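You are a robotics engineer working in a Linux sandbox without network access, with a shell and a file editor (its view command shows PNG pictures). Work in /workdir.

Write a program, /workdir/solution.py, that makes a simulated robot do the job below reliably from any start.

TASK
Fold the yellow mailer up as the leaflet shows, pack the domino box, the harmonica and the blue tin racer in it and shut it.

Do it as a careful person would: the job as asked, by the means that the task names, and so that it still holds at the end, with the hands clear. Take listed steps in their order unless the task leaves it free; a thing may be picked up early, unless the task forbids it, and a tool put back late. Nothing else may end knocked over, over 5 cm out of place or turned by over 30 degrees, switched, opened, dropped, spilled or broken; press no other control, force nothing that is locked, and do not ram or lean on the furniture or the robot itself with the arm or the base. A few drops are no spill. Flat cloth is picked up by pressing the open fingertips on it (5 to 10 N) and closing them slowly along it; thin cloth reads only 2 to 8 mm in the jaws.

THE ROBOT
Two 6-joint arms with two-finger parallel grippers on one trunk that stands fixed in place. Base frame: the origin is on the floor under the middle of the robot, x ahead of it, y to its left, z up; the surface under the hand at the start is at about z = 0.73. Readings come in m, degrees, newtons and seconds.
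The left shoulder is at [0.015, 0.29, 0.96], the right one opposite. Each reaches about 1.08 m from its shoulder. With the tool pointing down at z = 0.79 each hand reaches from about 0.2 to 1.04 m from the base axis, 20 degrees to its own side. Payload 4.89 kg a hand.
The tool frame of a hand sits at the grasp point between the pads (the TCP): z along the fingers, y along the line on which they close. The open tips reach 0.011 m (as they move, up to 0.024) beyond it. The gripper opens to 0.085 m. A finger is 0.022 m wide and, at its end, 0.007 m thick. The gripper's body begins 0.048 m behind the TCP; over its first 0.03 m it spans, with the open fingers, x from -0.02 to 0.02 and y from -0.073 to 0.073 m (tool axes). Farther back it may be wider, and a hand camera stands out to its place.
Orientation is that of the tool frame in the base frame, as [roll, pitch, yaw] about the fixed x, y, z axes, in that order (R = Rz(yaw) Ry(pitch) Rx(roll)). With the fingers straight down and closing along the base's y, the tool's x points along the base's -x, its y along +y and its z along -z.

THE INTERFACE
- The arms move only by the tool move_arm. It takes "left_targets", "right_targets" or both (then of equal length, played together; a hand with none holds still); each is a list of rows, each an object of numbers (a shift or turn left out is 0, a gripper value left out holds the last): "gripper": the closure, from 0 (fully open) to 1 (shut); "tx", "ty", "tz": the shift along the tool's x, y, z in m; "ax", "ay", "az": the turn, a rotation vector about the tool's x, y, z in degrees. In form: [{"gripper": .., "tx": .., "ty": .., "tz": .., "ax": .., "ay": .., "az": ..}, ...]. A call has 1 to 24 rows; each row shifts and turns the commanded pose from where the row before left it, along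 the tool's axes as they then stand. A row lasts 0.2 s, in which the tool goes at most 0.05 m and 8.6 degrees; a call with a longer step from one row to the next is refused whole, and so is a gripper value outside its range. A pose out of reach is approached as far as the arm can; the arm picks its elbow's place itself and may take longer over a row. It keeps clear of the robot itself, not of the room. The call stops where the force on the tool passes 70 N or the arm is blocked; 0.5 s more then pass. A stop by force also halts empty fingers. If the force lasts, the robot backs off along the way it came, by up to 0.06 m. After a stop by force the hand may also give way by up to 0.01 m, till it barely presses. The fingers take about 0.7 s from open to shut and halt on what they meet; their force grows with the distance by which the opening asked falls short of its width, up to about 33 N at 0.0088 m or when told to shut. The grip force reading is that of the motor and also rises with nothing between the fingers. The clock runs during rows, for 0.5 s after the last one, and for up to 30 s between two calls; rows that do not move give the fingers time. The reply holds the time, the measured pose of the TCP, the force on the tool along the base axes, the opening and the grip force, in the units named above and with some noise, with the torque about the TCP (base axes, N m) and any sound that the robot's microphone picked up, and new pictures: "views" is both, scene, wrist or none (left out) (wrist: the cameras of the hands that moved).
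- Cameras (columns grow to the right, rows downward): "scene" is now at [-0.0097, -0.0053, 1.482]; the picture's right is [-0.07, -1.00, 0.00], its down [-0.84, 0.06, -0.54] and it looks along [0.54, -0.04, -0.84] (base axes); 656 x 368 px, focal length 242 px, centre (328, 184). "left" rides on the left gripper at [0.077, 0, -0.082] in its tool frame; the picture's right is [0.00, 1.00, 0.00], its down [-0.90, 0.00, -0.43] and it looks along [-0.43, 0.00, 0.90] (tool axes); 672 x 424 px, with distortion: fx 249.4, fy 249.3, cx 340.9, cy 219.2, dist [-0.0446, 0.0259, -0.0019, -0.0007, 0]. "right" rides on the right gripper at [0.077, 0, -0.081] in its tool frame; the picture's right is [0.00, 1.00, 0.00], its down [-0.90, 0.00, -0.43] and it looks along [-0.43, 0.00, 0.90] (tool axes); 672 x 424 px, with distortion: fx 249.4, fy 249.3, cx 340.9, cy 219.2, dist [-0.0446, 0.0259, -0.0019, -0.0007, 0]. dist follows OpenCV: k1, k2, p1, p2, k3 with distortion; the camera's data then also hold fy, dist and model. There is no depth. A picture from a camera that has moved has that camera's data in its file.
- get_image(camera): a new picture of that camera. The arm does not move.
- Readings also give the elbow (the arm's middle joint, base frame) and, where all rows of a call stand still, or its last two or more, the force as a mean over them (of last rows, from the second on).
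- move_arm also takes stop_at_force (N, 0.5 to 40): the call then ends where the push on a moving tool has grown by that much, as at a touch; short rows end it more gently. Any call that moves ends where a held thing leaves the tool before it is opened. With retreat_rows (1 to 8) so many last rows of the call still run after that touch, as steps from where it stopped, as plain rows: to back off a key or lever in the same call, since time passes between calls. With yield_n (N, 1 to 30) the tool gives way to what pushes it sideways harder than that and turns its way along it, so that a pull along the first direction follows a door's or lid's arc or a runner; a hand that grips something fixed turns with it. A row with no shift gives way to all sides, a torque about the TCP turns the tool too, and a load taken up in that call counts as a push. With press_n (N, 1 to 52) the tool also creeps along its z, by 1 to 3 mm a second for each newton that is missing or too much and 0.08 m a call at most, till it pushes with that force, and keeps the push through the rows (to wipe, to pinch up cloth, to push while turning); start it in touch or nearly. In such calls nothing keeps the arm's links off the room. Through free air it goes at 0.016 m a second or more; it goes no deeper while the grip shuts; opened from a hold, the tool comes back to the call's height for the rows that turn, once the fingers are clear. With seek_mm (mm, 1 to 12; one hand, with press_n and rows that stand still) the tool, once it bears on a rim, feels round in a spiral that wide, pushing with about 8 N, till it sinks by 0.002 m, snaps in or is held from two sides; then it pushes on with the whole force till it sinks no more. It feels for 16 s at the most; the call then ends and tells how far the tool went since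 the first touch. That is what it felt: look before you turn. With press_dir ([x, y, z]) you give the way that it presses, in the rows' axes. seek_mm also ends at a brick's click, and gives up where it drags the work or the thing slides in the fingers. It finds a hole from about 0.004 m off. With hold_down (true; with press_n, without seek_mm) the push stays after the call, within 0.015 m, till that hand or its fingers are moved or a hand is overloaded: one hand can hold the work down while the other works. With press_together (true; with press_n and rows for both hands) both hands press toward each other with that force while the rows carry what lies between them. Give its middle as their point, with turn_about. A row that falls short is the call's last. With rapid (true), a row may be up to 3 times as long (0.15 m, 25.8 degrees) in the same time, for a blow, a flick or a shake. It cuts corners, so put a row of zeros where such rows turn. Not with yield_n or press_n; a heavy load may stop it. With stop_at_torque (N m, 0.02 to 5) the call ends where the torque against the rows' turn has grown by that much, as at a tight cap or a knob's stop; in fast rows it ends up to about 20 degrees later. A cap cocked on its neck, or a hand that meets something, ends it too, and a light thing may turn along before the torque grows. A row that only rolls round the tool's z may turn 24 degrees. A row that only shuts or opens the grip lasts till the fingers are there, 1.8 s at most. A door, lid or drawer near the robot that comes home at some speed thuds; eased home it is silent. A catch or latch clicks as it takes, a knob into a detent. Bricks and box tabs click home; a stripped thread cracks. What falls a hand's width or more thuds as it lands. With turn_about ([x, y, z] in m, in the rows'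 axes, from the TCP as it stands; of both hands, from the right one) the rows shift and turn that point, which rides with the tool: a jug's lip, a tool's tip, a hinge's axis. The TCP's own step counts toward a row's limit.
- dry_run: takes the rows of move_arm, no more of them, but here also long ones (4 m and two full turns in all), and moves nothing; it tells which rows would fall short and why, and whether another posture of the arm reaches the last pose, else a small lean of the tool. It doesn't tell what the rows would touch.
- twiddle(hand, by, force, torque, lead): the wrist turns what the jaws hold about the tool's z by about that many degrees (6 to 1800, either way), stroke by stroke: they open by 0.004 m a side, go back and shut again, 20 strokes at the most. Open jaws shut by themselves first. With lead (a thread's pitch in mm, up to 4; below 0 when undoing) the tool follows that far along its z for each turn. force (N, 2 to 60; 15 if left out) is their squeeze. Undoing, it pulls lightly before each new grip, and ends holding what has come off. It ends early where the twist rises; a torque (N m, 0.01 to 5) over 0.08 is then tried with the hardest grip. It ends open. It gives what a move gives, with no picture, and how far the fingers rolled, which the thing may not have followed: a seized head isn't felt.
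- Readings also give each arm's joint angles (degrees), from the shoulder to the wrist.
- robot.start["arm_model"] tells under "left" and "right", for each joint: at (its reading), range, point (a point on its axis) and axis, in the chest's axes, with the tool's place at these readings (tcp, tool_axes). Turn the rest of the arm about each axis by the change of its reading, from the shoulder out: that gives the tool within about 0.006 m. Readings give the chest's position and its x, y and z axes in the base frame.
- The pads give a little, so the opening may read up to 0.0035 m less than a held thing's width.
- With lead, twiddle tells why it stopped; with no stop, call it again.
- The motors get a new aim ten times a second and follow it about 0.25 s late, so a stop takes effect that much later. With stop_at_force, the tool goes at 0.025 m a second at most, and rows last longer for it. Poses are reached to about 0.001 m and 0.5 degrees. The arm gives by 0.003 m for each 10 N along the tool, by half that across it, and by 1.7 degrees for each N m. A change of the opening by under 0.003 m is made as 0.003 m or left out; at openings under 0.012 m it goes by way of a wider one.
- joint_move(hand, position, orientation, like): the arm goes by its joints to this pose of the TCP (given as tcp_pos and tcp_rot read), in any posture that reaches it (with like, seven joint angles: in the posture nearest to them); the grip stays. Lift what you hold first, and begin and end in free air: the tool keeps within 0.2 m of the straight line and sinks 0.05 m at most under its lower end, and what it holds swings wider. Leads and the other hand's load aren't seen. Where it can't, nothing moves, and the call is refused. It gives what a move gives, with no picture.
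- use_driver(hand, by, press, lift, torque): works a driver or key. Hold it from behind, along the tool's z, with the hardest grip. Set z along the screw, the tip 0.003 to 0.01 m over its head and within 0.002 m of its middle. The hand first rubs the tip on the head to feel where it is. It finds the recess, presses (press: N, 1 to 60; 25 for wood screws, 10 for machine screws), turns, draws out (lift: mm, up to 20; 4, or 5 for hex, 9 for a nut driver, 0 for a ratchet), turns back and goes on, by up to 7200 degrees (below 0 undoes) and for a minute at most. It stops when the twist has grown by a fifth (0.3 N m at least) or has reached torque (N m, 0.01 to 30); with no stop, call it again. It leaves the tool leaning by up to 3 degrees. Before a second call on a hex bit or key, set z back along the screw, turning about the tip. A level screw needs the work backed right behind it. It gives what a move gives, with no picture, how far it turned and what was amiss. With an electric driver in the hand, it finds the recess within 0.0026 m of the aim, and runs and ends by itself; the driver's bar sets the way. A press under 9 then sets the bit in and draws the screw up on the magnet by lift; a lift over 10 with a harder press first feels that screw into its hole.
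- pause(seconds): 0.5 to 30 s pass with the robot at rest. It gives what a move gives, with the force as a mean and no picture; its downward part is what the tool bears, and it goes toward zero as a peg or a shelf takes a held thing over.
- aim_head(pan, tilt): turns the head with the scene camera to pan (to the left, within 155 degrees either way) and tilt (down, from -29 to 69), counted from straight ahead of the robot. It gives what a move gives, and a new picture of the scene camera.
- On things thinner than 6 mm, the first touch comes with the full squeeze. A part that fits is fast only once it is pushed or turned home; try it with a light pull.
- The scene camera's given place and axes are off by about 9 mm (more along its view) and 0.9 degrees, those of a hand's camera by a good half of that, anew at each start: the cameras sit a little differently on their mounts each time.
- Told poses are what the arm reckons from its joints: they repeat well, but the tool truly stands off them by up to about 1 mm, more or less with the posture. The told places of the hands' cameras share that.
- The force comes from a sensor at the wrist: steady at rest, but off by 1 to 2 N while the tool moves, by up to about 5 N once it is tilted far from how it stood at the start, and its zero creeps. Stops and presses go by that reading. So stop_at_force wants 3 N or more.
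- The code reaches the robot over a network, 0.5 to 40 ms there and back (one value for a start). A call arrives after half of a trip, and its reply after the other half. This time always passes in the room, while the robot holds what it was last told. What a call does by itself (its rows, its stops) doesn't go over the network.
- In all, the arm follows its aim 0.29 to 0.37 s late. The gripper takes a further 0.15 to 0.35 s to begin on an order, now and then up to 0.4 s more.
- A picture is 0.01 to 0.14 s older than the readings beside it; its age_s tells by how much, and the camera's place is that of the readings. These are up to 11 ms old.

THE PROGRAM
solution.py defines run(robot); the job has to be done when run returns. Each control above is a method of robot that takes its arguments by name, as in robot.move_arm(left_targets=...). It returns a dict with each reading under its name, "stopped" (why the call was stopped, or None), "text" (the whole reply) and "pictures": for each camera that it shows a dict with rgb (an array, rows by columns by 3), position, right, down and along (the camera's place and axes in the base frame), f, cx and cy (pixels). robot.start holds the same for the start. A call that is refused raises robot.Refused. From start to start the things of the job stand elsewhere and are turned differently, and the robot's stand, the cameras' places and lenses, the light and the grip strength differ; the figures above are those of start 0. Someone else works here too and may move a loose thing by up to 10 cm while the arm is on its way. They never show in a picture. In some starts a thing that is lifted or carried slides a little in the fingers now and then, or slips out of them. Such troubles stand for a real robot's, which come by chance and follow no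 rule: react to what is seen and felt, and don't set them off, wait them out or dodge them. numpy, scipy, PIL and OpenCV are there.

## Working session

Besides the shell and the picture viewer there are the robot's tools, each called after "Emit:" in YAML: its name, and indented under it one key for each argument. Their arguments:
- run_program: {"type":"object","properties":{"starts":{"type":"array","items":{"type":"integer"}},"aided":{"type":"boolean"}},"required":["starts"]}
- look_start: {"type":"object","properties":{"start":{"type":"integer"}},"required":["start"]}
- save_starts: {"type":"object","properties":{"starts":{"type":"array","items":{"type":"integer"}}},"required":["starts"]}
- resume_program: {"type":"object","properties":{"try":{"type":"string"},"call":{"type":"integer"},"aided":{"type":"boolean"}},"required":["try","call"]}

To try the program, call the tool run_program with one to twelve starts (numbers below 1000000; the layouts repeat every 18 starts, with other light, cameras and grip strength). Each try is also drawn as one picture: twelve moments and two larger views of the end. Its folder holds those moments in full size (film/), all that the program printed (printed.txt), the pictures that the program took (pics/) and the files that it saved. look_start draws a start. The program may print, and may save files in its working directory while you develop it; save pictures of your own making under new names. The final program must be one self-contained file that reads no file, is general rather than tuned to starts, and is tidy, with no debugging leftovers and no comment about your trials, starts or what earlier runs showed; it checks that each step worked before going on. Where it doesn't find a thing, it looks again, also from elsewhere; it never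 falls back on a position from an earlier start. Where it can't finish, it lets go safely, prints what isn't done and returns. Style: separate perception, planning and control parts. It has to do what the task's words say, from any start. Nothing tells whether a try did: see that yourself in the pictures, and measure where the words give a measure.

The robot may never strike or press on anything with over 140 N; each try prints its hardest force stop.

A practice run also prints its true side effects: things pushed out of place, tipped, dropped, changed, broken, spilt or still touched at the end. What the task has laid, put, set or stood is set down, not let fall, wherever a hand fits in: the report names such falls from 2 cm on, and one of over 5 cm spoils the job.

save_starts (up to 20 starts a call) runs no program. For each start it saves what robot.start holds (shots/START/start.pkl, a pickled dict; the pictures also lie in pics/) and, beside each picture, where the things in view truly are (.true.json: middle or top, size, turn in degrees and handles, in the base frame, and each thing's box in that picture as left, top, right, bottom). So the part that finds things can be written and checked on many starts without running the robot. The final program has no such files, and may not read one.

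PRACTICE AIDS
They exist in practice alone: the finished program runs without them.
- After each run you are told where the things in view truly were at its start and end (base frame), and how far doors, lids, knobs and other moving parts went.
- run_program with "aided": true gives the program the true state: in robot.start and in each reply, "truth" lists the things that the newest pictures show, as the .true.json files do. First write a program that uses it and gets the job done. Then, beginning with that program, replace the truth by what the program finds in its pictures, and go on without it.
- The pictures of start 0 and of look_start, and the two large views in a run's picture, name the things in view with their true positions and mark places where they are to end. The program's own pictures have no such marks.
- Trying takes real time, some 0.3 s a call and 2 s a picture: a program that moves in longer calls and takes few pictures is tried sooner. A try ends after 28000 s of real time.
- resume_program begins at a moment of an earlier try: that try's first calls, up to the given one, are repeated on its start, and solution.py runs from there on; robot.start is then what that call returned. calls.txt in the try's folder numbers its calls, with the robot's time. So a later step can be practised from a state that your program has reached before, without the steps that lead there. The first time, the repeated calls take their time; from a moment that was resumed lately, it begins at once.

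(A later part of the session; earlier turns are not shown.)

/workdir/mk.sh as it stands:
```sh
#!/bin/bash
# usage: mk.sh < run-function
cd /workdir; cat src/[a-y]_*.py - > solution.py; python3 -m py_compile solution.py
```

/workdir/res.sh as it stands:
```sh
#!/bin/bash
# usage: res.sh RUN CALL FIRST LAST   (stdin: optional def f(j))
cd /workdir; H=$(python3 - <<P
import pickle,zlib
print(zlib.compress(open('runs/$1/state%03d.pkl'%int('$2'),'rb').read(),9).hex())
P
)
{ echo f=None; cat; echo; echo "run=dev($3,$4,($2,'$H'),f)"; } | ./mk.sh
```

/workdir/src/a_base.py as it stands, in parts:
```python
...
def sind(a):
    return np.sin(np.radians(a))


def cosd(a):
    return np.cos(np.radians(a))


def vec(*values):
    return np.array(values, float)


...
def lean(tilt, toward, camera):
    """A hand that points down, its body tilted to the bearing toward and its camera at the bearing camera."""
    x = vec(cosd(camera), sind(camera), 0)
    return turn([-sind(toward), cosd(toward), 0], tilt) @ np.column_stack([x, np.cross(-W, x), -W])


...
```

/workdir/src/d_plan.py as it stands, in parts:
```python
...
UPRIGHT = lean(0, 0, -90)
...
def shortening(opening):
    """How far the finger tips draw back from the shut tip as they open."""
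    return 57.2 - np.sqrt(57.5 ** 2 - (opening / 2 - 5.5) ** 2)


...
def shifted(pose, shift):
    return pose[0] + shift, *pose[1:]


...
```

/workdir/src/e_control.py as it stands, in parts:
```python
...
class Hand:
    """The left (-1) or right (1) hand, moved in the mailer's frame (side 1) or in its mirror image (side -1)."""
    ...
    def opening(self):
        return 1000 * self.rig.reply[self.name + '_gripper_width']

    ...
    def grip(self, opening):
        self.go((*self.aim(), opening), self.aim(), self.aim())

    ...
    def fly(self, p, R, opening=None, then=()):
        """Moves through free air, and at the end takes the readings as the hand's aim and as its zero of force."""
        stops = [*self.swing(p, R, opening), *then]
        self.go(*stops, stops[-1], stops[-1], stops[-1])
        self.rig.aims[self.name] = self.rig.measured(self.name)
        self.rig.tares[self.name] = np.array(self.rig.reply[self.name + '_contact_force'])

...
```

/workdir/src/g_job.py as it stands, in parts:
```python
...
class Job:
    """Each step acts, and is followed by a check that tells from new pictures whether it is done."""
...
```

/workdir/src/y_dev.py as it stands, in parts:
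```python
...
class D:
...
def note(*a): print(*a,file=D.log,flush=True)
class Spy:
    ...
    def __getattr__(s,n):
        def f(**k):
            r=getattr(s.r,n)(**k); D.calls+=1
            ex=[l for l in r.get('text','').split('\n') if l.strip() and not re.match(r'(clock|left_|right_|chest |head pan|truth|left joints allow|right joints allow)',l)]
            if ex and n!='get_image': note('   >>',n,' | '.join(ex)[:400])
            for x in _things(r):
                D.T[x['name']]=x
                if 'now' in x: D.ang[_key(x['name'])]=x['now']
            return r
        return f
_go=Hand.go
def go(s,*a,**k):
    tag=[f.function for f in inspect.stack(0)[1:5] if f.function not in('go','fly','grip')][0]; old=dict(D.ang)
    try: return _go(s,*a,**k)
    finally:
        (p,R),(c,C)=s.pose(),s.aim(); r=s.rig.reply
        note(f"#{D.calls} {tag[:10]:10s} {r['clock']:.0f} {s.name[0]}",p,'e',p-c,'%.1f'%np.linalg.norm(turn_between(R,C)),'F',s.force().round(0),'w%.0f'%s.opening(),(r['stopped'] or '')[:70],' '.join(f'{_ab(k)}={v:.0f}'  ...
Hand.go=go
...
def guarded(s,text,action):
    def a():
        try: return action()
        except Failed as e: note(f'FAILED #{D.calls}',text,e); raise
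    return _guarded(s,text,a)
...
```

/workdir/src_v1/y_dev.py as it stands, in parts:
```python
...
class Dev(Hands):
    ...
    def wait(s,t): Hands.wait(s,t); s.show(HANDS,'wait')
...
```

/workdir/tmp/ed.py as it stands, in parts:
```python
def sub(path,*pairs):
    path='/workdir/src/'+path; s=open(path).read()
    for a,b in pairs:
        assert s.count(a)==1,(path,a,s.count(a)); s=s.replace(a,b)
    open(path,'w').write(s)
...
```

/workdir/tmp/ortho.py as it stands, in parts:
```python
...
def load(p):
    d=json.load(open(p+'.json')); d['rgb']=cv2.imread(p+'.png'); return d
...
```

```bash
cd /workdir; cat src/c_see.py src/c_things.py; cat tmp/off.py tmp/ed.py
```

```text
# ---------------------------------------------------------------- perception: the mailer and the table

MOUNT_ERRORS = {'scene': (9, 9, 14, 1, 1, 1), 'left': (5, 5, 8, 0.6, 0.6, 0.6), 'right': (5, 5, 8, 0.6, 0.6, 0.6)}
ASTRAY = 25


def sample(image, pixels):
    """An image's values at pixels, and 0 outside it."""
    flat = np.nan_to_num(pixels, nan=-9).reshape(-1, 2)
    return map_coordinates(image, flat.T[::-1], order=1).reshape(pixels.shape[:-1])


class View:
    """A picture with the camera that took it. The mount is the camera's error: a shift and a turn in its own axes."""

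    def __init__(self, camera, picture, mount):
        self.camera, self.mount, self.rgb = camera, mount, picture['rgb'].astype(np.float32)
        self.position = 1000 * np.array(picture['position'])
        self.axes = np.array([picture[axis] for axis in ('right', 'down', 'along')])
        self.focal, self.centre = vec(picture['f'], picture.get('fy', picture['f'])), vec(picture['cx'], picture['cy'])
        self.distortion = picture.get('dist', np.zeros(5))
        red, green, blue = cv2.GaussianBlur(self.rgb, (0, 0), 0.7).transpose(2, 0, 1)
        self.warmth = red - blue
        self.yellow = np.clip((self.warmth / (red + green + blue + 20) - 0.2) / 0.07, 0, 1) * (green > 0.55 * red)
        self.green = ((green - red) / (red + green + blue + 20) > 0.045) & (green > blue)

    def project(self, points, mount=None):
        """The pixels that show points of the base frame."""
        mount = self.mount if mount is None else mount
        x, y, z = np.moveaxis(((points - self.position) @ self.axes.T - mount[:3]) @ turn(mount[3:], 1), -1, 0)
        z = np.maximum(z, 0.35 * np.hypot(x, y) + 1e-6)
        x, y = x / z, y / z
        (k1, k2, p1, p2, k3), r = self.distortion, x * x + y * y
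        radial = 1 + r * (k1 + r * (k2 + r * k3))
        bent = x * radial + 2 * p1 * x * y + p2 * (r + 2 * x * x), y * radial + p1 * (r + 2 * y * y) + 2 * p2 * x * y
        return np.stack(bent, -1) * self.focal + self.centre

    def shows(self, pixels, margin=4):
        return ((pixels >= margin) & (pixels < vec(*self.yellow.shape[::-1]) - margin)).all(-1)

    def cover(self, frame, shape):
        """The pixels that the mailer covers."""
        mask = np.zeros(self.yellow.shape, np.uint8)
        for slab in shape.slabs:
            cv2.fillPoly(mask, [np.int32(self.project(frame.to_base(slab)) * 16)], 1, shift=4)
        return mask

    def silhouette(self, frame, shape):
        """The edge points that stand against the background: their numbers, their faces, pixels and normals."""
        eye = frame.from_base(self.position) - shape.edge
        across = np.cross(eye, np.cross(shape.faces, shape.outward))
        across /= np.linalg.norm(across, axis=1, keepdims=True)
        across *= np.sign((across * shape.outward).sum(1, keepdims=True))
        face = np.sign((across * shape.faces).sum(1, keepdims=True)) * CARD / 2
        points = shape.edge + face * shape.faces
        pixels = self.project(frame.to_base(points))
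        along = self.project(frame.to_base(points + np.cross(shape.faces, shape.outward))) - pixels
        normals = along[:, ::-1] * (1, -1) / (np.linalg.norm(along, axis=1, keepdims=True) + 1e-9)
        normals *= np.sign(((self.project(frame.to_base(points + across)) - pixels) * normals).sum(1, keepdims=True))
        mask = self.cover(frame, shape).astype(np.float32)
        free = sample(mask, pixels[:, None] + normals[:, None] * vec(2, 4, 6)[:, None]).max(1) < 0.1
        numbers = np.flatnonzero(free & self.shows(pixels, 8))
        return numbers, face[numbers], pixels[numbers], normals[numbers]

    def edges(self, pixels, normals, reach):
        """How far along their normals yellow card ends, nearest to pixels; nan where it does not."""
        steps = np.arange(-reach - 4, reach + 4.1, 0.5)
        line = pixels[:, None] + normals[:, None] * steps[:, None]
        yellow, warmth = sample(self.yellow, line), sample(self.warmth, line)
        ends = (yellow[:, 2:-14] + yellow[:, 4:-12] > 1.4) & (yellow[:, 12:-4] + yellow[:, 14:-2] < 0.6)
        ends &= (yellow[:, 7:-9] >= 0.5) & (yellow[:, 8:-8] < 0.5) & self.shows(line[:, 8:-8])
        at = np.where(ends, np.abs(steps[8:-8]), 99).argmin(1)[:, None] + np.arange(2, 14)
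        fall = np.maximum(-np.diff(np.take_along_axis(warmth, at, 1)), 0) ** 2 + 1e-6
        return np.where(ends.any(1), (fall * (steps[at][:, 1:] - 0.25)).sum(1) / fall.sum(1), np.nan)


def search(views, frame, shape, radius, swing):
    """The frame within a radius and a swing of the given one in which the shape best covers what is yellow."""
    shifts = np.arange(-radius, radius + 1, radius / 11)
    grid = np.stack(np.meshgrid(shifts, shifts, 0), -1).reshape(-1, 1, 3)
    yaws = np.arange(-swing, swing + 0.1, min(swing / 4, 7.5))
    scores = np.zeros((len(yaws), len(grid)))
    for view in views:
        numbers = view.silhouette(frame, shape)[0][::3]
        ring = shape.edge[numbers] + 14 * shape.outward[numbers]
        points = np.vstack([shape.inside[::2], ring])
        weights = np.r_[np.ones(len(points) - len(ring)), -np.ones(len(ring))]
        for score, yaw in zip(scores, yaws):
            pixels = view.project(frame.to_base(points @ turn(W, yaw).T + grid))
            score += sample(view.yellow, pixels) @ weights
    best_yaw, best = np.unravel_index(scores.argmax(), scores.shape)
    return frame.moved(*grid[best, 0, :2], yaws[best_yaw])


def fit(views, frame, angles, creases=(), cameras=(), reaches=(12, 6, 3, 3)):
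    """Fits the mailer's frame, the angles of some creases and the mounts of some cameras to the edges in the views.

    Returns the frame, the angles and the share of the silhouette that lies on an edge. The mounts change in place.
    """
    mounts = {view.camera: view.mount for view in views}
    spreads = np.r_[30, 30, 10, [8] * len(creases), np.ravel([MOUNT_ERRORS[camera] for camera in cameras])]

    def unpack(x):
        found = {**angles, **{name: angles.get(name, 0) + change for name, change in zip(creases, x[3:])}}
        return frame.moved(*x[:3]), found, {**mounts, **dict(zip(cameras, x[3 + len(creases):].reshape(-1, 6)))}

    def errors(x):
        place, found, mount = unpack(x)
        form = Shape(found) if creases else shape
        misses = [((view.project(place.to_base(form.edge[numbers] + face * form.faces[numbers]), mount[view.camera])
                    - pixels) * normals).sum(1) for view, numbers, face, pixels, normals in matches]
        return np.concatenate([*misses, x / spreads])

    x = np.r_[np.zeros(3 + len(creases)), np.ravel([mounts[camera] for camera in cameras])]
    for reach in reaches:
        place, found, _ = unpack(x)
        shape, matches, expected = Shape(found), [], 0
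        for view in views:
            numbers, face, pixels, normals = view.silhouette(place, shape)
            offsets = view.edges(pixels, normals, reach)
            seen = np.isfinite(offsets)
            matches.append((view, numbers[seen], face[seen], (pixels + normals * offsets[:, None])[seen], normals[seen]))
            expected += len(numbers)
        result = least_squares(errors, x, loss='cauchy', f_scale=reach / 4, x_scale=spreads, max_nfev=15)
        x = result.x
        for camera in cameras:
            mounts[camera][:] = unpack(x)[2][camera]
    return *unpack(x)[:2], (np.abs(result.fun[:-len(x)]) < 1.5).sum() / max(expected, 1)


def misfit(views, frame, angles):
    """The areas, in cm2, in which the views show the mat where the mailer should be, and yellow where it should not."""
    shape, areas = Shape(angles), np.zeros(2)
    for view in views:
        cover, scale = view.cover(frame, shape), np.linalg.norm(view.position - frame.origin) / view.focal[0] / 10
        areas += scale ** 2 * vec((view.green & cv2.erode(cover, None)).sum(), view.yellow[cv2.dilate(cover, None) == 0].sum())
    return areas


def recognise(views, frame, angles, states, creases):
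    """Tells in which of some states the mailer is, the first being the likeliest, and fits its frame and some creases."""
    def likeliest(place):
        costs = [misfit(views, place, {**angles, **state}).sum() + 4 * (state is not states[0]) for state in states]
        return fit(views, place, {**angles, **states[np.argmin(costs)]}, creases)[:2]

    found = [likeliest(frame)]
    if misfit(views, *found[0])[0] > ASTRAY:
        for guess in ({**angles, **states[0]}, angles):
            shape = Shape(guess)
            found.append(likeliest(search(views, search(views, frame, shape, 130, 45), shape, 22, 8)))
    best = min(found, key=lambda candidate: misfit(views, *candidate).sum())
    if misfit(views, *best)[0] > 4 * ASTRAY:
        raise Failed('the mailer does not look as it should')
    return best


def table_map(view, image, level=0.0):
    """An image of a view as seen from above, with a pixel for each 4 mm of the table, and those pixels' places."""
    places = np.stack(np.meshgrid(np.arange(100, 1200, 4.0), np.arange(-800, 800, 4.0), TABLE + level, indexing='ij'), -1)[:, :, 0]
    pixels = view.project(places).astype(np.float32)
    return cv2.remap(image.astype(np.float32), pixels, None, cv2.INTER_LINEAR), places


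def find_blank(view):
    """The frame of the flat blank, or None."""
    yellow, places = table_map(view, view.yellow)
    count, labels, stats, _ = cv2.connectedComponentsWithStats(cv2.erode(np.uint8(yellow > 0.5), np.ones((3, 3))))
    if count < 2:
        return None
    x, y, _ = places[labels == 1 + stats[1:, cv2.CC_STAT_AREA].argmax()].mean(0)
    flat = Shape({})
    frame = search([view], search([view], Frame(x, y, -90), flat, 110, 180), flat, 22, 8)
    frame, _, share = fit([view], frame, {}, reaches=(5, 3))
    return frame if share > 0.3 else None


class Eyes:
    """Takes pictures, and keeps what is known of how the cameras sit."""

    def __init__(self, robot):
        self.robot, self.mounts = robot, {camera: np.zeros(6) for camera in MOUNT_ERRORS}

    def look(self, *cameras):
        return [View(camera, self.robot.get_image(camera=camera)['pictures'][camera], self.mounts[camera])
                for camera in cameras or self.mounts]


class Room:
    """Where the mat is and what else stands on it, as distances over the table."""

    def __init__(self, view, frame):
        green, places = table_map(view, view.green)
        blank = table_map(view, view.cover(frame, Shape({})))[0] > 0.5
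        green = cv2.morphologyEx(np.uint8(green > 0.5), cv2.MORPH_CLOSE, np.ones((3, 3)))
        free = cv2.morphologyEx(green, cv2.MORPH_OPEN, np.ones((4, 4))) | cv2.dilate(np.uint8(blank), np.ones((7, 7)))
        labels = cv2.connectedComponents(free)[1]
        corners = cv2.findNonZero(green * (labels == np.median(labels[blank])))
        if corners is None:
            raise Failed('the mat under the mailer is not to be seen')
        mat = cv2.fillConvexPoly(np.zeros_like(green), cv2.convexHull(corners), 1)
        taken = cv2.morphologyEx(cv2.erode(mat, np.ones((5, 5))) * (1 - free), cv2.MORPH_OPEN, np.ones((4, 4)))
        self.corner = places[0, 0]
        self.support, self.space = (4 * cv2.distanceTransform(mask, cv2.DIST_L2, 5) for mask in (mat, 1 - taken))

    def at(self, distances, points):
        return sample(distances, (points - self.corner)[..., 1::-1] / 4)


# ---------------------------------------------------------------- perception: the things to pack

BLUE, PALE, RED, DARK = range(4)

# A thing has a length, a width, a width where it is gripped, a place along U in the box and a lane that it has to stay
# in there, a height at which its marks are seen, and marks. A mark is a patch (its offset across, length, width) that
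# has more of a feature than what lies on each side of it, by about the contrast given. Bare metal has a dark end,
# which tells it from white paper.
Thing = namedtuple('Thing', 'name length width grip slot lane top marks metal')
THINGS = (Thing('harmonica', 102, 28, 28, -56, (-88, -36), 17, [(PALE, 0, 100, 26, 0.13)], True),
          Thing('racer', 85, 36, 24, 56, (32, 88), 14, [(BLUE, 0, 81, 23, 0.6)], False),
          Thing('domino box', 96, 50, 50, -2, (-88, 88), 20, [(PALE, -10.5, 38, 19, 0.16), (RED, 12, 78, 11, 0.025)], False))
BOARD = 8.0


def features(rgb):
    red, green, blue = rgb.transpose(2, 0, 1)
    total = red + green + blue + 12
    return (np.clip(((blue - red) / total - 0.05) / 0.1, 0, 1), -np.sqrt(np.ptp(rgb, axis=2) / total + 0.01),
            np.clip((red - green) / total, 0, 1), -np.log(total))


def square(count, step):
    span = np.arange(-count, count + 1) * step
    return np.stack(np.meshgrid(span, span, 0, indexing='ij'), -1)[:, :, 0]


def likeness(images, thing, yaw, step):
    """For each place, how well all sides of a thing's marks stand out if it lies there at a yaw: up to about 1."""
    def patch(u, v, length, width):
        inside = np.clip(0.5 - np.maximum(abs(along - u) - length / 2, abs(across - v) - width / 2) / step, 0, 1)
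        return np.float32(inside / inside.sum())

    def contrast(feature, usual, inner, outer):
        return np.tanh(cv2.matchTemplate(images[feature], patch(*inner) - patch(*outer), cv2.TM_CCORR) / usual)

    along, across, _ = np.moveaxis(square(int(62 / step), step) @ turn(W, yaw), -1, 0)
    sides, shade = [], [1]
    for feature, v, length, width, usual in thing.marks:
        for end in (-1, 1):
            half, tip = end * length / 4, end * length / 2
            sides += [contrast(feature, usual, (half, v, length / 2, width), (half, v + flank, length / 2, 6))
                      for flank in (-width / 2 - 4, width / 2 + 4)]
            sides.append(contrast(feature, usual, (tip - 8 * end, v, 16, width), (tip + 4 * end, v, 6, width)))
    if thing.metal:
        shade = [np.maximum(*[contrast(DARK, 0.4, (tip, 0, 9, thing.width), (tip, flank, 9, 6)) for flank in (-21, 21)])
                 for tip in (-46, 46)]
    return (np.min(sides, 0) + np.mean(sides, 0)) / 2 - 0.6 * np.clip(0.3 - np.max(shade, 0), 0, 0.5)


def spot(view, thing, centre, radius, step, yaws, allowed=None):
    """The best match of a thing that lies at the centre's height within a radius of it: its frame and its score."""
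    rim = int(62 / step)
    places = centre + square(int(radius / step) + rim, step)
    pixels = view.project(places + W * thing.top).astype(np.float32)
    images = features(cv2.remap(view.rgb, pixels, None, cv2.INTER_LINEAR, borderMode=cv2.BORDER_REPLICATE))
    places, pixels = places[rim:-rim, rim:-rim], pixels[rim:-rim, rim:-rim]
    scores = np.array([likeness(images, thing, yaw, step) for yaw in yaws])
    scores *= view.shows(pixels, 10) & (True if allowed is None else allowed(places))
    best, *at = np.unravel_index(scores.argmax(), scores.shape)
    x, y, z = places[tuple(at)]
    return Frame(x, y, yaws[best], z), scores.max()


def find_thing(view, thing, centre, radius, allowed=None):
    """The frame of a thing within a radius of a centre, or None."""
    coarse = spot(view, thing, centre, radius, 4 if radius > 150 else 3, np.arange(0, 360, 10), allowed)[0]
    place, score = spot(view, thing, coarse.origin, 7, 1, coarse.yaw + np.arange(-8, 8.1, 2))
    return place if score > 0.42 else None


def corners(thing, place, margin=0.0):
    return place.to_base([((thing.length / 2 + margin) * u, (thing.width / 2 + margin) * v, 0) for u in (-1, 1) for v in (-1, 1)])


def ground(view, thing, place):
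    """A thing's frame at the height of what it lies on, which is the mat if it is green all round and else the board."""
    green = sample(np.float32(view.green), view.project(corners(thing, place, 5))).mean()
    top, height = place.origin + W * thing.top, TABLE + (0 if green > 0.4 else BOARD)
    x, y, _ = top + (view.position - top) * (height + thing.top - top[2]) / (view.position - top)[2]
    return Frame(x, y, place.yaw, height)
import sys,pickle,json,time,glob,os; sys.path.insert(0,'/workdir')
from solution import *
def lv(path,mounts):
    path=path[:-4] if path.endswith('.png') else path
    d=json.load(open(path+'.json')); d['rgb']=cv2.imread(path+'.png')[:,:,::-1]; c=path.split('_')[-1]
    return View(c,d,mounts[c])
def zm(): return {c:np.zeros(6) for c in ('scene','left','right')}
def ortho(v,frame,ur,vr,s,w):
    Uu,Vv=np.meshgrid(np.arange(ur[0],ur[1],1/s),np.arange(vr[1],vr[0],-1/s))
    px=v.project(frame.to_base(np.stack([Uu,Vv,Uu*0+w],-1))).astype(np.float32)
    return cv2.remap(v.rgb,px,None,cv2.INTER_CUBIC)
def draw(v,frame,angles,s=1):
    im=cv2.resize(np.uint8(v.rgb[:,:,::-1]),None,fx=s,fy=s,interpolation=cv2.INTER_CUBIC); sh=Shape(angles)
    n,f,px,nr=v.silhouette(frame,sh); o=v.edges(px,nr,3)
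    for p,e in zip(px,o): cv2.circle(im,tuple(np.int32((p+.5)*s)),1,(0,0,255) if not abs(e)<1.5 else (255,0,0),-1)
    return im
def looks(path):
    d=pickle.load(open(path,'rb')); return d,[View(p['camera'],p,d['mounts'][p['camera']]) for p in d['pics']]
def truth(i):
    d={}
    for f in glob.glob(f'/workdir/shots/{i}/pics/*.true.json'):
        t=json.load(open(f)); t=t['things'] if isinstance(t,dict) else t
        d.update({x['name']:x for x in t})
    return d
def sub(path,*pairs):
    path='/workdir/src/'+path; s=open(path).read()
    for a,b in pairs:
        assert s.count(a)==1,(path,a,s.count(a)); s=s.replace(a,b)
    open(path,'w').write(s)
def cut(path,a,b,new):
    path='/workdir/src/'+path; s=open(path).read(); assert s.count(a)==1,(a,s.count(a)); i=s.index(a); k=s.index(b,i) if b else len(s)
    open(path,'w').write(s[:i]+new+s[k:])
```

```bash
cd /workdir; ls runs | tail -12; sed -n '/== step 6/,/== step 7/p' runs/043_start14/log.txt | grep -v '>>' | cut -c1-200; grep '>>' runs/043_start14/log.txt | head -3 | cut -c1-400
```

```text
038_start0
038_start12
038_start5
039_start14
040_start1
040_start17
040_start6
041_start6
042_start17
043_start14
043_start17
043_start6
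== step 6 the left side wall #139
#140 hold       307 r [-66.   -7.7 107.6] e [ 0.2  0.3 -0.7] 0.1 F [-0. -0.  1.] w0  
#141 feel       312 r [-25.6  -8.   12.6] e [-0.6  0.   0.3] 0.2 F [-0.  0.  1.] w0  
#142 hold       314 r [-24.9  -7.3   6.4] e [-2.3  0.7 13.9] 0.3 F [-10.  -6.  30.] w0  
#143 hold       315 r [-24.9  -7.3   6.4] e [-1.5  2.5 16.9] 0.7 F [-9. -3. 35.] w0  
#144 hold       315 r [-24.9  -7.3   6.4] e [-1.   3.3 18.3] 0.9 F [-8. -0. 37.] w0  
=- #146 hold_down at 442,215,-90 moved 1.3 err [-0.5  0.2] 0.1 bare 23 cpu 0.1 
#147 pry        319 l [256.6  -0.9   3. ] e [ 0.3 -0.9  0. ] 0.5 F [-0. -0. -0.] w0  
#148 pry        321 l [249.6   0.2  -0.2] e [2.8 0.2 0.8] 0.3 F [ 9. -0.  1.] w0  
#149 pry        322 l [249.6   0.2  -0.2] e [4.8 0.2 0.8] 0.5 F [14. -1.  1.] w0  
#150 pry        324 l [244.2   0.4  26.8] e [5.1 0.4 1.9] 0.5 F [13. -1.  4.] w0  inn-=13 top-=11
#151 pry        326 l [186.3   0.4  64.2] e [0.7 0.4 3.9] 0.5 F [ 1. -2. 11.] w0  inn-=88 top-=3
#152 pry        327 l [188.7  -0.3  76.1] e [ 0.4 -0.7 -0.1] 0.4 F [-0. -0. -0.] w0  inn-=42 top-=1
#153 scoop      331 l [215.2  -0.2  10.4] e [-0.1 -0.2  0.4] 0.3 F [ 0. -0.  0.] w60  
#154 scoop      333 l [163.1  -0.4  30.6] e [ 0.  -0.4 -0. ] 0.1 F [ 1.  0. -0.] w61  inn-=68 top-=5
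#155 scoop      334 l [175.4  -0.2  38.7] e [ 0.1 -0.2 -0.3] 0.1 F [-0.  2. -0.] w3  inn-=77 top-=8 out-=5
#156 pinch      335 l [175.5  -0.2  38.8] e [ 0.2 -0.2 -0.2] 0.2 F [-0.  1. -0.] w3  
#157 raise_side 337 l [105.5  -0.3 103.8] e [-0.2 -0.3 -0.2] 0.3 F [ 2.  4. -1.] w3  inn-=5 top-=-3 out-=89
#158 raise_side 339 l [155.5  -0.3 153.9] e [-0.3 -0.3 -0.1] 0.3 F [-0. -0. -0.] w63  inn-=30 top-=1
#159 roll_side  341 l [242.8   0.1  74.1] e [-0.2  0.1 -0.2] 0.2 F [-0. -0.  0.] w63  out-=40
#160 roll_side  343 l [152.   -0.4 112.9] e [ 0.2 -0.4 -0.4] 0.1 F [ 0.  0. -1.] w63  inn-=41 out-=68
#161 roll_side  346 l [94.7 -0.6 69.2] e [-0.3 -0.6 -0.1] 0.2 F [-0.  0.  0.] w58  inn-=87 top-=11 out-=82
#164 roll_side  353 l [95.6 -0.7 32.5] e [-0.4 -0.7  0.5] 0.2 F [-2. -1. -1.] w21  inn-=131 top-=28 out-=90 back=84
#169 roll_side  360 l [ 97.7 -24.3  18.1] e [-0.3  0.7  1.1] 0.3 F [-0.  2.  1.] w16  inn-=124 top-=48
#172 roll_side  364 l [100.8 -25.3  16.6] e [ 0.8 -0.3 -0.4] 0.3 F [ 5. -1. -2.] w10  inn-=120 top-=58
#177 bear       373 l [101.1 -22.9   7.6] e [ 1.1  5.6 10.6] 1.5 F [ 5.  7. 33.] w10  inn-=92 top-=88 back=88 front=88
#178 bear       374 l [101.1 -22.9   7.2] e [ 1.1  5.6 16.2] 1.5 F [ 2.  3. 51.] w10  inn-=89 top-=91
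#180 roll_side  379 l [101.1 -24.5  10. ] e [ 0.1 -1.4 -1.2] 0.3 F [ 2. -1. -5.] w10  
#181 roll_side  381 l [101.5 -24.1  10.7] e [ 0.4 -1.  -0.5] 0.3 F [ 1.  0. -2.] w50  
#182 roll_side  382 l [101.8 -23.5 110.6] e [ 0.7 -0.4 -0.6] 0.2 F [ 1. -0. -2.] w50  
#183 unhold     384 r [-64.6  -7.4 113.3] e [ 0.6 -0.1 -0.9] 0.3 F [ 0. -1. -1.] w0  
#184 park       386 l [185.8  40.6 183.8] e [ 0.8  0.6 -1.2] 0.5 F [ 0.  0. -1.] w0  
#185 park       389 r [184.4  40.  184.5] e [-0.6 -0.  -0.5] 0.3 F [-1.  0. -1.] w0  
== #188 wall_is_locked at 444,217,-90 moved 2.9 err [0.3 0.1] -0.0 bare 0 cpu 0.1 out-=90/90 top-=90/90 inn-=90/90
== step 7 the right side wall #188
   >> move_arm stopped in row 12 (left hand): the held thing left the tool; the commanded pose is now the measured one
   >> move_arm stopped in row 4 (left hand): the held thing left the tool; the commanded pose is now the measured one
   >> move_arm stopped in row 5 (left hand): the held thing left the tool; the commanded pose is now the measured one
```

```bash
cd /workdir; for r in 043_start6 043_start17; do echo $r; sed -n '/== step 6/,/== step 7/p' runs/$r/log.txt | grep -v '>>' | cut -c1-200 | sed -n '16,32p'; done; echo; sed -n '/== step 7/,/== step 8/p' runs/043_start14/log.txt | grep -v '>>' | cut -c1-200 | grep -E 'roll_side|bear|==|FAIL'; grep '>>' runs/043_start14/log.txt | sed 's/[0-9.]\+/N/g' | cut -c1-160 | sort | uniq -c | sort -rn | head
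```

```text
043_start6
#153 scoop      340 l [175.3   0.7  39.6] e [0.  0.7 0.6] 0.3 F [ 0.  1. -0.] w3  inn-=77 top-=10 out-=3
#154 pinch      342 l [175.3   0.7  39.5] e [0.  0.7 0.5] 0.2 F [ 0.  1. -0.] w3  
#155 raise_side 344 l [106.5   0.8 106.3] e [0.8 0.8 2.3] 0.4 F [2. 4. 4.] w3  inn-=7 top-=-4 out-=88
#156 raise_side 345 l [156.2   0.1 154.3] e [0.4 0.1 0.3] 0.3 F [-0. -0. -1.] w62  inn-=30 top-=1
#157 roll_side  348 l [243.    0.4  74.8] e [-0.   0.4  0.5] 0.2 F [ 0. -0. -0.] w62  out-=40
#158 roll_side  350 l [152.3  -0.1 112.3] e [ 0.4 -0.1 -1. ] 0.2 F [ 0. -1. -0.] w62  inn-=41 top-=3 out-=68
#159 roll_side  352 l [95.6 -0.5 68.7] e [ 0.6 -0.5 -0.6] 0.2 F [1. 0. 1.] w58  inn-=87 top-=11 out-=83
#164 roll_side  361 l [95.5 -0.1 33.3] e [-0.5 -0.1  1.3] 0.3 F [-3.  0.  3.] w23  inn-=133 top-=23 out-=90 back=84
#167 roll_side  365 l [ 97.6 -24.   17.7] e [-0.4  1.   0.7] 0.2 F [-2.  1.  1.] w18  inn-=125 top-=45
#168 roll_side  367 l [100.2 -24.3  17.3] e [0.2 0.7 0.3] 0.4 F [2. 1. 0.] w12  inn-=122 top-=54
#169 bear       370 l [100.7 -23.4   9.3] e [ 0.7  5.1 12.3] 1.9 F [ 6. -0. 36.] w11  inn-=109 top-=70
#170 bear       371 l [100.7 -22.4   8.5] e [ 0.7  6.1 17.1] 2.8 F [ 3. -3. 51.] w11  
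#174 roll_side  378 l [101.3 -23.   12.3] e [ 0.6 -1.1  0.1] 0.2 F [ 3. -5. -1.] w10  inn-=116 top-=63
#175 roll_side  381 l [101.2 -23.4  12.6] e [ 0.4 -1.5  0.4] 0.5 F [-1. -3.  2.] w50  inn-=105 top-=55
#176 roll_side  382 l [100.7 -21.9 112.3] e [0.  0.  0.1] 0.2 F [-1. -1. -1.] w50  inn-=78 top-=37 out-=52 ear-+=87
#177 unhold     384 r [-64.5  -7.6 112.9] e [-0.2  0.1 -1.5] 0.2 F [-0.  0.  0.] w0  
#178 park       386 l [185.4  40.9 184.3] e [ 0.4  0.9 -0.7] 0.2 F [-0. -0. -1.] w0  
043_start17
#177 scoop      383 l [175.6   0.   39.4] e [0.3 0.  0.4] 0.2 F [ 2.  1. -1.] w3  inn-=77 top-=10 out-=3
#178 pinch      384 l [175.6  -0.1  39.5] e [ 0.3 -0.1  0.5] 0.3 F [ 2.  2. -1.] w3  
#179 raise_side 386 l [106.    0.  106.2] e [0.3 0.  2.2] 0.4 F [2. 1. 4.] w3  inn-=6 top-=-4 out-=88
#180 raise_side 388 l [155.3  -0.7 154.2] e [-0.4 -0.7  0.2] 0.2 F [-1.  1. -0.] w62  inn-=30 top-=1
#181 roll_side  390 l [242.9  -0.2  74.6] e [-0.1 -0.2  0.3] 0.2 F [1. 1. 1.] w62  out-=40
#182 roll_side  392 l [152.1  -0.7 113.2] e [ 0.2 -0.7 -0.1] 0.2 F [ 0.  0. -2.] w62  inn-=41 top-=3 out-=68
#183 roll_side  395 l [95.2  0.1 69.8] e [0.2 0.1 0.5] 0.1 F [-0.  1.  0.] w58  inn-=86 top-=11 out-=82
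#186 roll_side  401 l [95.2  0.  32.2] e [-0.8  0.   0.2] 0.1 F [-5. -1. -2.] w24  inn-=137 top-=18 out-=90 back=85
#187 roll_side  403 l [ 98.5 -23.2  19.5] e [0.5 1.8 2.5] 0.3 F [-2.  4.  2.] w18  inn-=127 top-=43
#188 roll_side  405 l [101.4 -23.7  18.5] e [1.4 1.3 1.5] 0.6 F [1. 3. 0.] w12  inn-=123 top-=53
#189 bear       408 l [101.7 -23.3   9.8] e [ 1.7  5.2 12.8] 1.8 F [ 5. -1. 35.] w12  inn-=108 top-=70
#190 bear       409 l [101.6 -22.2   8.7] e [ 1.6  6.3 17.4] 2.8 F [ 3. -3. 51.] w12  
#194 roll_side  416 l [102.4 -21.9  13.3] e [ 0.8 -0.1  1. ] 0.5 F [ 3. -0. -0.] w10  inn-=117 top-=62
#195 roll_side  419 l [102.3 -21.6  13.8] e [0.7 0.1 1.5] 0.5 F [-2. -1. -2.] w50  inn-=107 top-=52
#196 roll_side  420 l [101.8 -22.1 112. ] e [ 0.2 -0.3 -0.3] 0.1 F [-0. -1. -2.] w50  inn-=78 top-=37 out-=52 ear-+=88
#197 unhold     422 r [-64.9  -8.3 113.8] e [ 0.1  0.1 -1.4] 0.1 F [ 1. -0. -1.] w0  
#198 park       424 l [184.8  40.8 184.6] e [-0.2  0.8 -0.4] 0.3 F [-1. -0. -2.] w0  

== step 7 the right side wall #188
FAILED #207 the right side wall the right hand was stopped: stopped in row 3 (left hand): the force on the tool passed its limit at 70 N (the readings are from after the stop); the commanded pose is n
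== #217 wall_is_locked at 443,217,-90 moved 0.9 err [ 1.  -0.4] 0.0 bare 0 cpu 0.1 out+=40/40 top+=1/1 inn+=30/30
#224 roll_side  451 r [243.2  -0.3  74.9] e [ 0.2 -0.3  0.6] 0.1 F [ 1. -0. -0.] w62  
#225 roll_side  453 r [151.3  -0.6 112.7] e [-0.5 -0.6 -0.6] 0.1 F [ 1. -0. -0.] w62  inn+=38 top+=3 out+=70
#226 roll_side  456 r [94.7 -0.1 68.9] e [-0.3 -0.1 -0.4] 0.1 F [0. 1. 2.] w58  inn+=85 top+=12 out+=84
#227 roll_side  459 r [94.5 -0.2 32.3] e [-1.5 -0.2  0.3] 0.4 F [-5.  1.  4.] w22  inn+=137 top+=20 out+=90
#232 roll_side  466 r [ 97.3 -23.1  21.7] e [-0.7  1.9  4.7] 0.6 F [-2.  5.  3.] w18  inn+=128 top+=42
#233 roll_side  467 r [101.1 -24.   20.6] e [1.1 1.  3.6] 0.2 F [4. 2. 3.] w10  inn+=124 top+=55
#234 bear       470 r [101.3 -24.8  11.6] e [ 1.3  3.7 14.6] 0.4 F [ 8.  3. 30.] w10  inn+=118 top+=62
#235 bear       471 r [101.5 -24.2   9.1] e [ 1.5  4.3 18.1] 0.9 F [10.  1. 39.] w10  inn+=98 top+=82
#236 bear       472 r [101.4 -23.9   8.2] e [ 1.4  4.6 21.5] 1.3 F [12. -2. 49.] w10  inn+=93 top+=88
#238 roll_side  476 r [101.6 -24.7   8.8] e [ 0.3 -0.9 -3.2] 1.0 F [-2.  3. -7.] w10  
#239 roll_side  479 r [101.7 -24.7   9. ] e [ 0.4 -0.9 -3. ] 1.1 F [-0. -1.  2.] w50  
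#240 roll_side  480 r [101.7 -25.  114. ] e [ 0.4 -1.1  2. ] 0.5 F [-0.  1. -1.] w50  
== #246 wall_is_locked at 444,216,-90 moved 1.6 err [-0.2  2.4] -0.3 bare 0 cpu 0.1 out+=90/90 top+=90/88 inn+=90/92
== step 8 packing the harmonica #246
    195    >> move_arm stops so far: N, the hardest at N N
     18    >> pause stops so far: N, the hardest at N N
      9    >> move_arm stops so far: N, the hardest at N N | stopped in row N (right hand): the force on the tool changed by as much as was asked; the commanded pose no
      5    >> move_arm stopped in row N (left hand): the held thing left the tool; the commanded pose is now the measured one
      2    >> move_arm stops so far: N, the hardest at N N | stopped in row N (right hand): the held thing left the tool; the commanded pose is now the measured one
      1    >> move_arm stops so far: N, the hardest at N N | stopped in row N (left hand): the force on the tool passed its limit at N N (the readings are from after th
      1    >> move_arm heard: click, click | stops so far: N, the hardest at N N
      1    >> move_arm heard: click, click | stopped in row N (left hand): the held thing left the tool; the commanded pose is now the measured one
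```

```bash
cd /workdir/tmp; cat > e1.py <<'E'
from ed import *
sub('y_dev.py',("truth|left joints allow","truth|stops so far|left joints allow"),
 ("if ex and n!='get_image': note('   >>',n,' | '.join(ex)[:400])","if ex and n!='get_image': note('   >>',n,' | '.join(ex).replace('; the commanded pose is now the measured one','')[:150])"),
 ("'w%.0f'%s.opening(),","'w%.1f/%.0f'%(s.opening(),r[s.name+'_gripper_force']),tab(s) if tag in D.tabs else '',"),
 ("_go=Hand.go\n","""def tab(h):
    a=np.cumsum([D.ang.get((k,h.arm),0) for k in('outer','top','inner')]); L=vec(65,7.1,66.3)
    return 'tab %.1f,%.1f'%(103.2+L@cosd(a),.95+L@sind(a))
D.tabs=('roll_side','bear','f','lock_side')
_go=Hand.go
"""))
E
python3 e1.py; cd ..; python3 - <<'P'
import pickle
d=pickle.load(open('runs/043_start6/'+sorted(f for f in __import__('os').listdir('runs/043_start6') if f.startswith('look'))[-1],'rb'))
print(d['true_angles']); print([v for k,v in d['things'].items() if 'left inner' in k])
P
cat > /tmp/x1.py <<'E'
def roll_side(hand, tightness):
    def jaws(outward, up, opening=62):
        return vec(outward + opening / 2, 0, up - shortening(opening)), UPRIGHT, opening
    def over(outer, inner):
        return jaws(111 + 72 * cosd(outer) + 50 * cosd(inner) + 1.25 * sind(inner), 1 + 72 * sind(outer) + 50 * sind(inner))
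    hand.fly(*jaws(212, 145), then=[jaws(212, 80)])
    hand.go(over(45, 67), over(60, 84), over(74, 103), step=14)
    hand.go(over(82, 122), over(84, 140), over(84, 160), jaws(66, 74, 58), step=9)
    hand.go(jaws(66, 60, 52), jaws(69, 48, 44), jaws(76, 38, 33), jaws(85, 32, 22), step=4)
    p, R = vec(100, -25, 17), lean(28, 90, -90)
    hand.go((p - U * 2, R, 17), step=5, angle=5)
    hand.go((p, R, 9), (p, R), (p, R))
    hand.go((p, R), (p, R))
    for o in (5,0):
        hand.grip(o)
    for d in range(2,25,3):
        hand.go((p-W*d-V*d/6,R),step=2.5)
    hand.wait(2)
    pose = hand.pose()[0] + W * 4, R
    hand.go(pose, step=4)
    hand.grip(50)
    hand.go(shifted(pose, W * 100))
Job.carry_out=lambda s,text,act,check: (setattr(D,'step',D.step+1), D.step==D.first and (s.guarded(text,act),s.guarded(text,check)),True)[2]
E
./res.sh 043_start6 137 6 6 < /tmp/x1.py
```

```text
{('inner', -1): 72.6, ('top', -1): 109.4, ('outer', -1): 12.1, ('ear', -1, -1): 89.4, ('ear', -1, 1): 89.9, ('wing', -1): -0.4, 'back': 84.0, 'front': 77.7, 'lid': -49.6, 'flap': 4.5, ('top', 1): 0.2, ('inner', 1): 0.0, ('outer', 1): 0.1, ('ear', 1, 1): 90.0, ('ear', 1, -1): 91.1, ('wing', 1): -1.1}
[{'name': 'yellow mailer left inner wall', 'centre': [0.461, 0.227, 0.743], 'handles': [[0.46, 0.203, 0.737]], 'moves': 'turns', 'axis': [1.0, -0.05, 0.0], 'pivot': [0.463, 0.258, 0.751], 'now': 72.6, 'shut_open': [90.0, 0.0]}]
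```

Emit:
resume_program:
  try: "043_start6"
  call: 137
  aided: true

```text
start 6: the program ran to its end; ended at 393 s after 48 calls; force stops 0; side effects: none; picture: runs/044_start6/film.png
truly, at the start (base frame, m): yellow mailer middle [0.455, 0.099, 0.731], turned -93.0 degrees; domino box middle [0.377, -0.25, 0.748], turned -103.0 degrees; yellow mailer inside top [0.459, 0.099, 0.733], turned -93.0 degrees; harmonica middle [0.541, -0.297, 0.748], turned -102.0 degrees; blue tin racer middle [0.464, -0.275, 0.748], turned -112.0 degrees; yellow mailer back wall middle [0.549, 0.094, 0.731], turned to -0.0 degrees (shut 90.0, open 0.0); yellow mailer lid middle [0.641, 0.09, 0.731], turned to -0.0 degrees (shut 90.0, open 0.0); yellow mailer left back ear middle [0.554, 0.222, 0.731], turned to 0.0 degrees (shut 90.0, open 0.0); yellow mailer left lid wing middle [0.648, 0.206, 0.731], turned to 0.0 degrees (shut 90.0, open 0.0); yellow mailer tuck flap middle [0.73, 0.085, 0.731], turned to -0.0 degrees (shut 90.0, open 0.0); yellow mailer right lid wing middle [0.636, -0.027, 0.731], turned to 0.0 degrees (shut 90.0, open 0.0); yellow mailer right back ear middle [0.541, -0.033, 0.731], turned to 0.0 degrees (shut 90.0, open 0.0); yellow mailer left outer wall middle [0.462, 0.235, 0.731], turned to 0.0 degrees (shut 90.0, open 0.0); yellow mailer left wall top middle [0.464, 0.271, 0.731], turned to 0.0 degrees (shut 90.0, open 0.0); yellow mailer right outer wall middle [0.448, -0.037, 0.731], turned to 0.0 degrees (shut 90.0, open 0.0); yellow mailer left inner wall middle [0.465, 0.306, 0.731], turned to 0.0 degrees (shut 90.0, open 0.0)
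truly, at the end (base frame, m): yellow mailer middle [0.454, 0.104, 0.731], turned -92.0 degrees; domino box middle [0.377, -0.25, 0.748], turned -103.0 degrees; yellow mailer inside top [0.458, 0.104, 0.733], turned -92.0 degrees; harmonica middle [0.541, -0.297, 0.748], turned -102.0 degrees; blue tin racer middle [0.464, -0.275, 0.748], turned -112.0 degrees; yellow mailer left lid wing middle [0.564, 0.217, 0.84], turned to 0.4 degrees (shut 90.0, open 0.0); yellow mailer right lid wing middle [0.557, -0.016, 0.839], turned to -1.3 degrees (shut 90.0, open 0.0); yellow mailer left wall top middle [0.457, 0.204, 0.797], turned to 84.5 degrees (shut 90.0, open 0.0); yellow mailer left back ear middle [0.492, 0.203, 0.764], turned to 89.5 degrees (shut 90.0, open 0.0); yellow mailer right back ear middle [0.485, 0.003, 0.764], turned to 90.4 degrees (shut 90.0, open 0.0); yellow mailer left outer wall middle [0.457, 0.208, 0.764], turned to 89.6 degrees (shut 90.0, open 0.0); yellow mailer left inner wall middle [0.457, 0.201, 0.765], turned to 94.8 degrees (shut 90.0, open 0.0); yellow mailer left front ear middle [0.422, 0.206, 0.764], turned to 89.5 degrees (shut 90.0, open 0.0); yellow mailer right front ear middle [0.415, 0.006, 0.764], turned to 91.5 degrees (shut 90.0, open 0.0); yellow mailer right wall top middle [0.448, -0.067, 0.732], turned to 0.3 degrees (shut 90.0, open 0.0); yellow mailer right inner wall middle [0.446, -0.103, 0.732], turned to 0.1 degrees (shut 90.0, open 0.0)
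truly, parts that move: yellow mailer back wall turns from 90 (shut) to 0 (open) degrees: -0 at the start, -0.1 to 159.7 on the way, 87.8 at the end; yellow mailer lid turns from 90 (shut) to 0 (open) degrees: -0 at the start, -82.3 to 6.6 on the way, -42.7 at the end; yellow mailer left back ear turns from 90 (shut) to 0 (open) degrees: 0 at the start, -73.9 to 152.9 on the way, 89.5 at the end; yellow mailer left lid wing turns from 90 (shut) to 0 (open) degrees: 0 at the start, 0 to 0.5 on the way, 0.4 at the end; yellow mailer tuck flap turns from 90 (shut) to 0 (open) degrees: -0 at the start, -32.3 to 90.7 on the way, 4.7 at the end; yellow mailer right lid wing turns from 90 (shut) to 0 (open) degrees: 0 at the start, -3.3 to 0.6 on the way, -1.3 at the end; yellow mailer right back ear turns from 90 (shut) to 0 (open) degrees: 0 at the start, -73.9 to 154 on the way, 90.4 at the end; yellow mailer left outer wall turns from 90 (shut) to 0 (open) degrees: 0 at the start, 0 to 90.4 on the way, 89.6 at the end
The mailer is folded, packed and shut.
```

```bash
cd /workdir; sed -n '/roll_side/,$p' runs/044_start6/log.txt | cut -c1-200
```

```text
#157 roll_side  346 l [243.5   1.1  73.4] e [ 0.5  1.1 -0.9] 0.1 F [ 0.  0. -0.] w62.3/0 tab 181.1,109.7  out-=40
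#158 roll_side  348 l [151.4  -0.4 113.4] e [-0.4 -0.4  0.1] 0.0 F [ 1.  0. -0.] w62.3/0 tab 104.4,130.6  inn-=38 top-=3 out-=70
#159 roll_side  350 l [94.8 -0.7 69.2] e [-0.2 -0.7 -0.1] 0.1 F [0. 1. 2.] w58.3/1 tab 43.5,72.4  inn-=85 top-=12 out-=84
   >> move_arm stopped in row 12 (left hand): the held thing left the tool
#162 roll_side  356 l [94.8  0.2 32.1] e [-1.2  0.2  0.1] 0.4 F [-2.  3.  0.] w23.9/3 tab 71.9,12.9  back=85 inn-=136 top-=18 out-=90
#163 roll_side  358 l [ 97.8 -23.1  19.8] e [-0.2  1.9  2.8] 0.4 F [1. 4. 5.] w18.3/5 tab 85.5,6.1  inn-=127 top-=42
#164 roll_side  360 l [100.7 -23.5  18.6] e [0.7 1.5 1.6] 0.5 F [4. 2. 3.] w12.7/8 tab 92.4,4.1  inn-=123 top-=52
#165 roll_side  362 l [100.9 -23.6  18.5] e [0.9 1.4 1.5] 0.5 F [4. 3. 1.] w12.1/7 tab 92.9,3.9  
#166 roll_side  363 l [102.1 -24.   18.6] e [2.1 1.  1.6] 0.7 F [8. 2. 1.] w9.3/13 tab 96.4,3.3  top-=59
#167 roll_side  369 l [102.1 -24.   18.5] e [2.1 1.  1.5] 0.7 F [8. 2. 1.] w9.3/12 tab 96.5,3.2  
#168 roll_side  370 l [102.1 -24.   18.5] e [2.1 1.3 3.5] 0.7 F [7. 1. 8.] w9.3/12 tab 96.5,3.2  
#169 roll_side  371 l [102.1 -24.1  18.4] e [2.1 1.8 6.4] 0.6 F [ 8.  2. 16.] w9.3/13 tab 96.6,3.1  
#170 roll_side  373 l [102.1 -24.   15.7] e [2.1 2.3 6.7] 0.5 F [ 9.  1. 17.] w9.3/22 tab 96.5,3.1  
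#171 roll_side  374 l [102.  -24.   15.6] e [2.  2.8 9.6] 0.5 F [ 9. -0. 27.] w9.3/23 tab 96.5,3.1  
#172 roll_side  375 l [102.1 -24.3  14.4] e [ 2.1  3.  11.4] 0.5 F [ 9.  1. 31.] w9.3/23 tab 96.5,3.1  
#173 roll_side  376 l [102.2 -24.2  12.3] e [ 2.2  3.6 12.3] 0.5 F [ 9. -0. 35.] w9.3/23 tab 96.6,3.0  
#174 roll_side  377 l [102.1 -23.4  10.1] e [ 2.1  4.9 13.1] 1.2 F [ 8.  3. 28.] w9.6/23 tab 96.6,2.0  inn-=109 top-=71
   >> move_arm heard: click, click
#175 roll_side  378 l [102.2 -23.1   8.7] e [ 2.2  5.8 14.7] 1.6 F [ 9.  3. 44.] w9.6/23 tab 96.7,0.8  inn-=100 top-=80
#177 roll_side  382 l [102.3 -22.9   8.7] e [ 0.3  0.  -2.9] 1.4 F [ 1. -1. -8.] w9.6/23 tab 96.6,0.2  
#178 roll_side  385 l [102.1 -23.3   9.1] e [ 0.  -0.3 -2.6] 1.7 F [-1. -0.  1.] w49.6/0 tab 95.3,0.4  
#179 roll_side  386 l [101.3 -22.6 112.5] e [-0.8  0.3  0.8] 0.3 F [-1. -0. -1.] w49.6/0 tab 95.3,0.4  
#180 unhold     388 r [-64.1  -8.5 112.3] e [ 0.2 -0.1 -1.9] 0.2 F [-0. -1. -0.] w0.0/19   
#181 park       390 l [184.2  40.7 185.8] e [-0.8  0.7  0.8] 0.4 F [-0.  1. -0.] w0.0/18   
#182 park       393 r [184.1  41.1 183.5] e [-0.9  1.1 -1.5] 0.4 F [ 0. -1.  0.] w0.0/18   
== #185 wall_is_locked at 453,106,-92 moved 3.9 err [1.9 1. ] 0.3 bare 0 cpu 0.2 out-=90/90 top-=90/84 inn-=90/95
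```

```bash
cd /workdir; sed -n '/== step 7/,/wall_is_locked/p' runs/043_start14/log.txt | grep -v 'stops so far: [0-9]*, the hardest at [0-9]* N$' | cut -c1-220
```

```text
== step 7 the right side wall #188
#189 hold       393 l [-66.6  -8.  108.7] e [-0.4 -0.   0.4] 0.1 F [1. 0. 0.] w0  
#190 feel       398 l [-24.5  -8.3  12. ] e [ 0.5 -0.3 -0.4] 0.1 F [ 0. -0.  1.] w0  
#191 hold       400 l [-24.3  -8.4   6.1] e [-1.7 -0.4 13.6] 0.4 F [-7. -9. 44.] w0  
#192 hold       400 l [-24.3  -8.3   6.1] e [-1.8  2.5 12.5] 0.9 F [-6. -0. 39.] w0  
=- #194 hold_down at 444,217,-90 moved 0.8 err [-0.4 -0.1] 0.0 bare 0 cpu 0.1 
#195 pry        404 r [257.3  -1.8   3.2] e [ 1.  -1.8  0.2] 0.3 F [ 1.  1. -0.] w0  
#196 pry        406 r [249.2  -0.3   0. ] e [ 2.3 -0.3  1. ] 0.6 F [ 9. -3.  5.] w0  
#197 pry        407 r [249.2  -0.3   0. ] e [ 4.1 -0.3  1. ] 0.8 F [13. -3.  5.] w0  
#198 pry        408 r [249.2  -0.3   0.1] e [ 4.8 -0.3  1.1] 0.9 F [15. -3.  6.] w0  
#199 pry        410 r [244.2  -0.2  24.9] e [ 5.6 -0.2  0.2] 1.1 F [18. -2.  5.] w0  inn+=12 top+=10
#200 pry        412 r [185.6   0.1  59.7] e [-0.   0.1 -0.1] 0.2 F [ 2. -1.  1.] w0  inn+=72 out+=7
#201 pry        413 r [187.8  -0.1  71.5] e [ 0.2 -0.3 -0.2] 0.2 F [ 0. -0. -1.] w0  inn+=64 top+=10 out+=14
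#202 scoop      417 r [215.2  -0.3  10. ] e [-0.1 -0.3  0. ] 0.1 F [-1. -0.  0.] w60  inn+=35 top+=-1 out+=0
#203 scoop      419 r [163.8   0.8  30.2] e [ 0.7  0.8 -0.4] 0.1 F [ 2. -0.  1.] w60  inn+=62 top+=8 out+=4
#204 scoop      421 r [174.4   1.   38.4] e [-0.9  1.  -0.6] 0.4 F [-3.  1.  0.] w3  inn+=71 top+=10 out+=9
#205 pinch      422 r [174.5   1.   38.7] e [-0.8  1.  -0.3] 0.5 F [-4.  1.  0.] w3  
#206 raise_side 424 r [106.5   0.2 102.7] e [ 0.8  0.2 -1.3] 0.4 F [  1.  -2. -14.] w3  inn+=6 top+=-3 out+=87
   >> move_arm stops so far: 1, the hardest at 70 N | stopped in row 3 (left hand): the force on the tool passed its limit at 70 N (the readings are from after the stop); the commanded pose is now the measured one
#207 raise_side 425 r [118.8   1.9 100.5] e [0. 0. 0.] 0.0 F [0. 0. 0.] w56 stopped in row 3 (left hand): the force on the tool passed its limit a inn+=32 top+=2 out+=55
FAILED #207 the right side wall the right hand was stopped: stopped in row 3 (left hand): the force on the tool passed its limit at 70 N (the readings are from after the stop); the commanded pose is now the measured one
#208 withdraw   426 r [119.2   1.5  99.5] e [ 0.4 -0.4 -1. ] 0.1 F [0. 0. 1.] w62  out+=53
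#209 withdraw   428 r [119.3   1.4  99.5] e [ 0.5 -0.5 -1. ] 0.1 F [0. 0. 1.] w78  out+=50
#210 withdraw   429 r [119.3   1.1 159.3] e [ 0.6 -0.7 -0.7] 0.1 F [ 0. -0.  0.] w78  inn+=30
#211 withdraw   430 l [-24.8  -9.5   6.7] e [0. 0. 0.] 0.0 F [ 0. -0.  2.] w0  
#212 withdraw   432 l [-42.4  -9.7 160. ] e [-0.9  0.3  0. ] 0.1 F [ 0. -0.  0.] w0  
#213 park       436 l [185.6  39.6 183.6] e [ 0.6 -0.4 -1.4] 0.4 F [ 0. -1. -0.] w0  out+=40
#214 park       438 r [185.7  39.5 184. ] e [ 0.7 -0.5 -1. ] 0.1 F [-1. -0.  1.] w0  
== #217 wall_is_locked at 443,217,-90 moved 0.9 err [ 1.  -0.4] 0.0 bare 0 cpu 0.1 out+=40/40 top+=1/1 inn+=30/30
```

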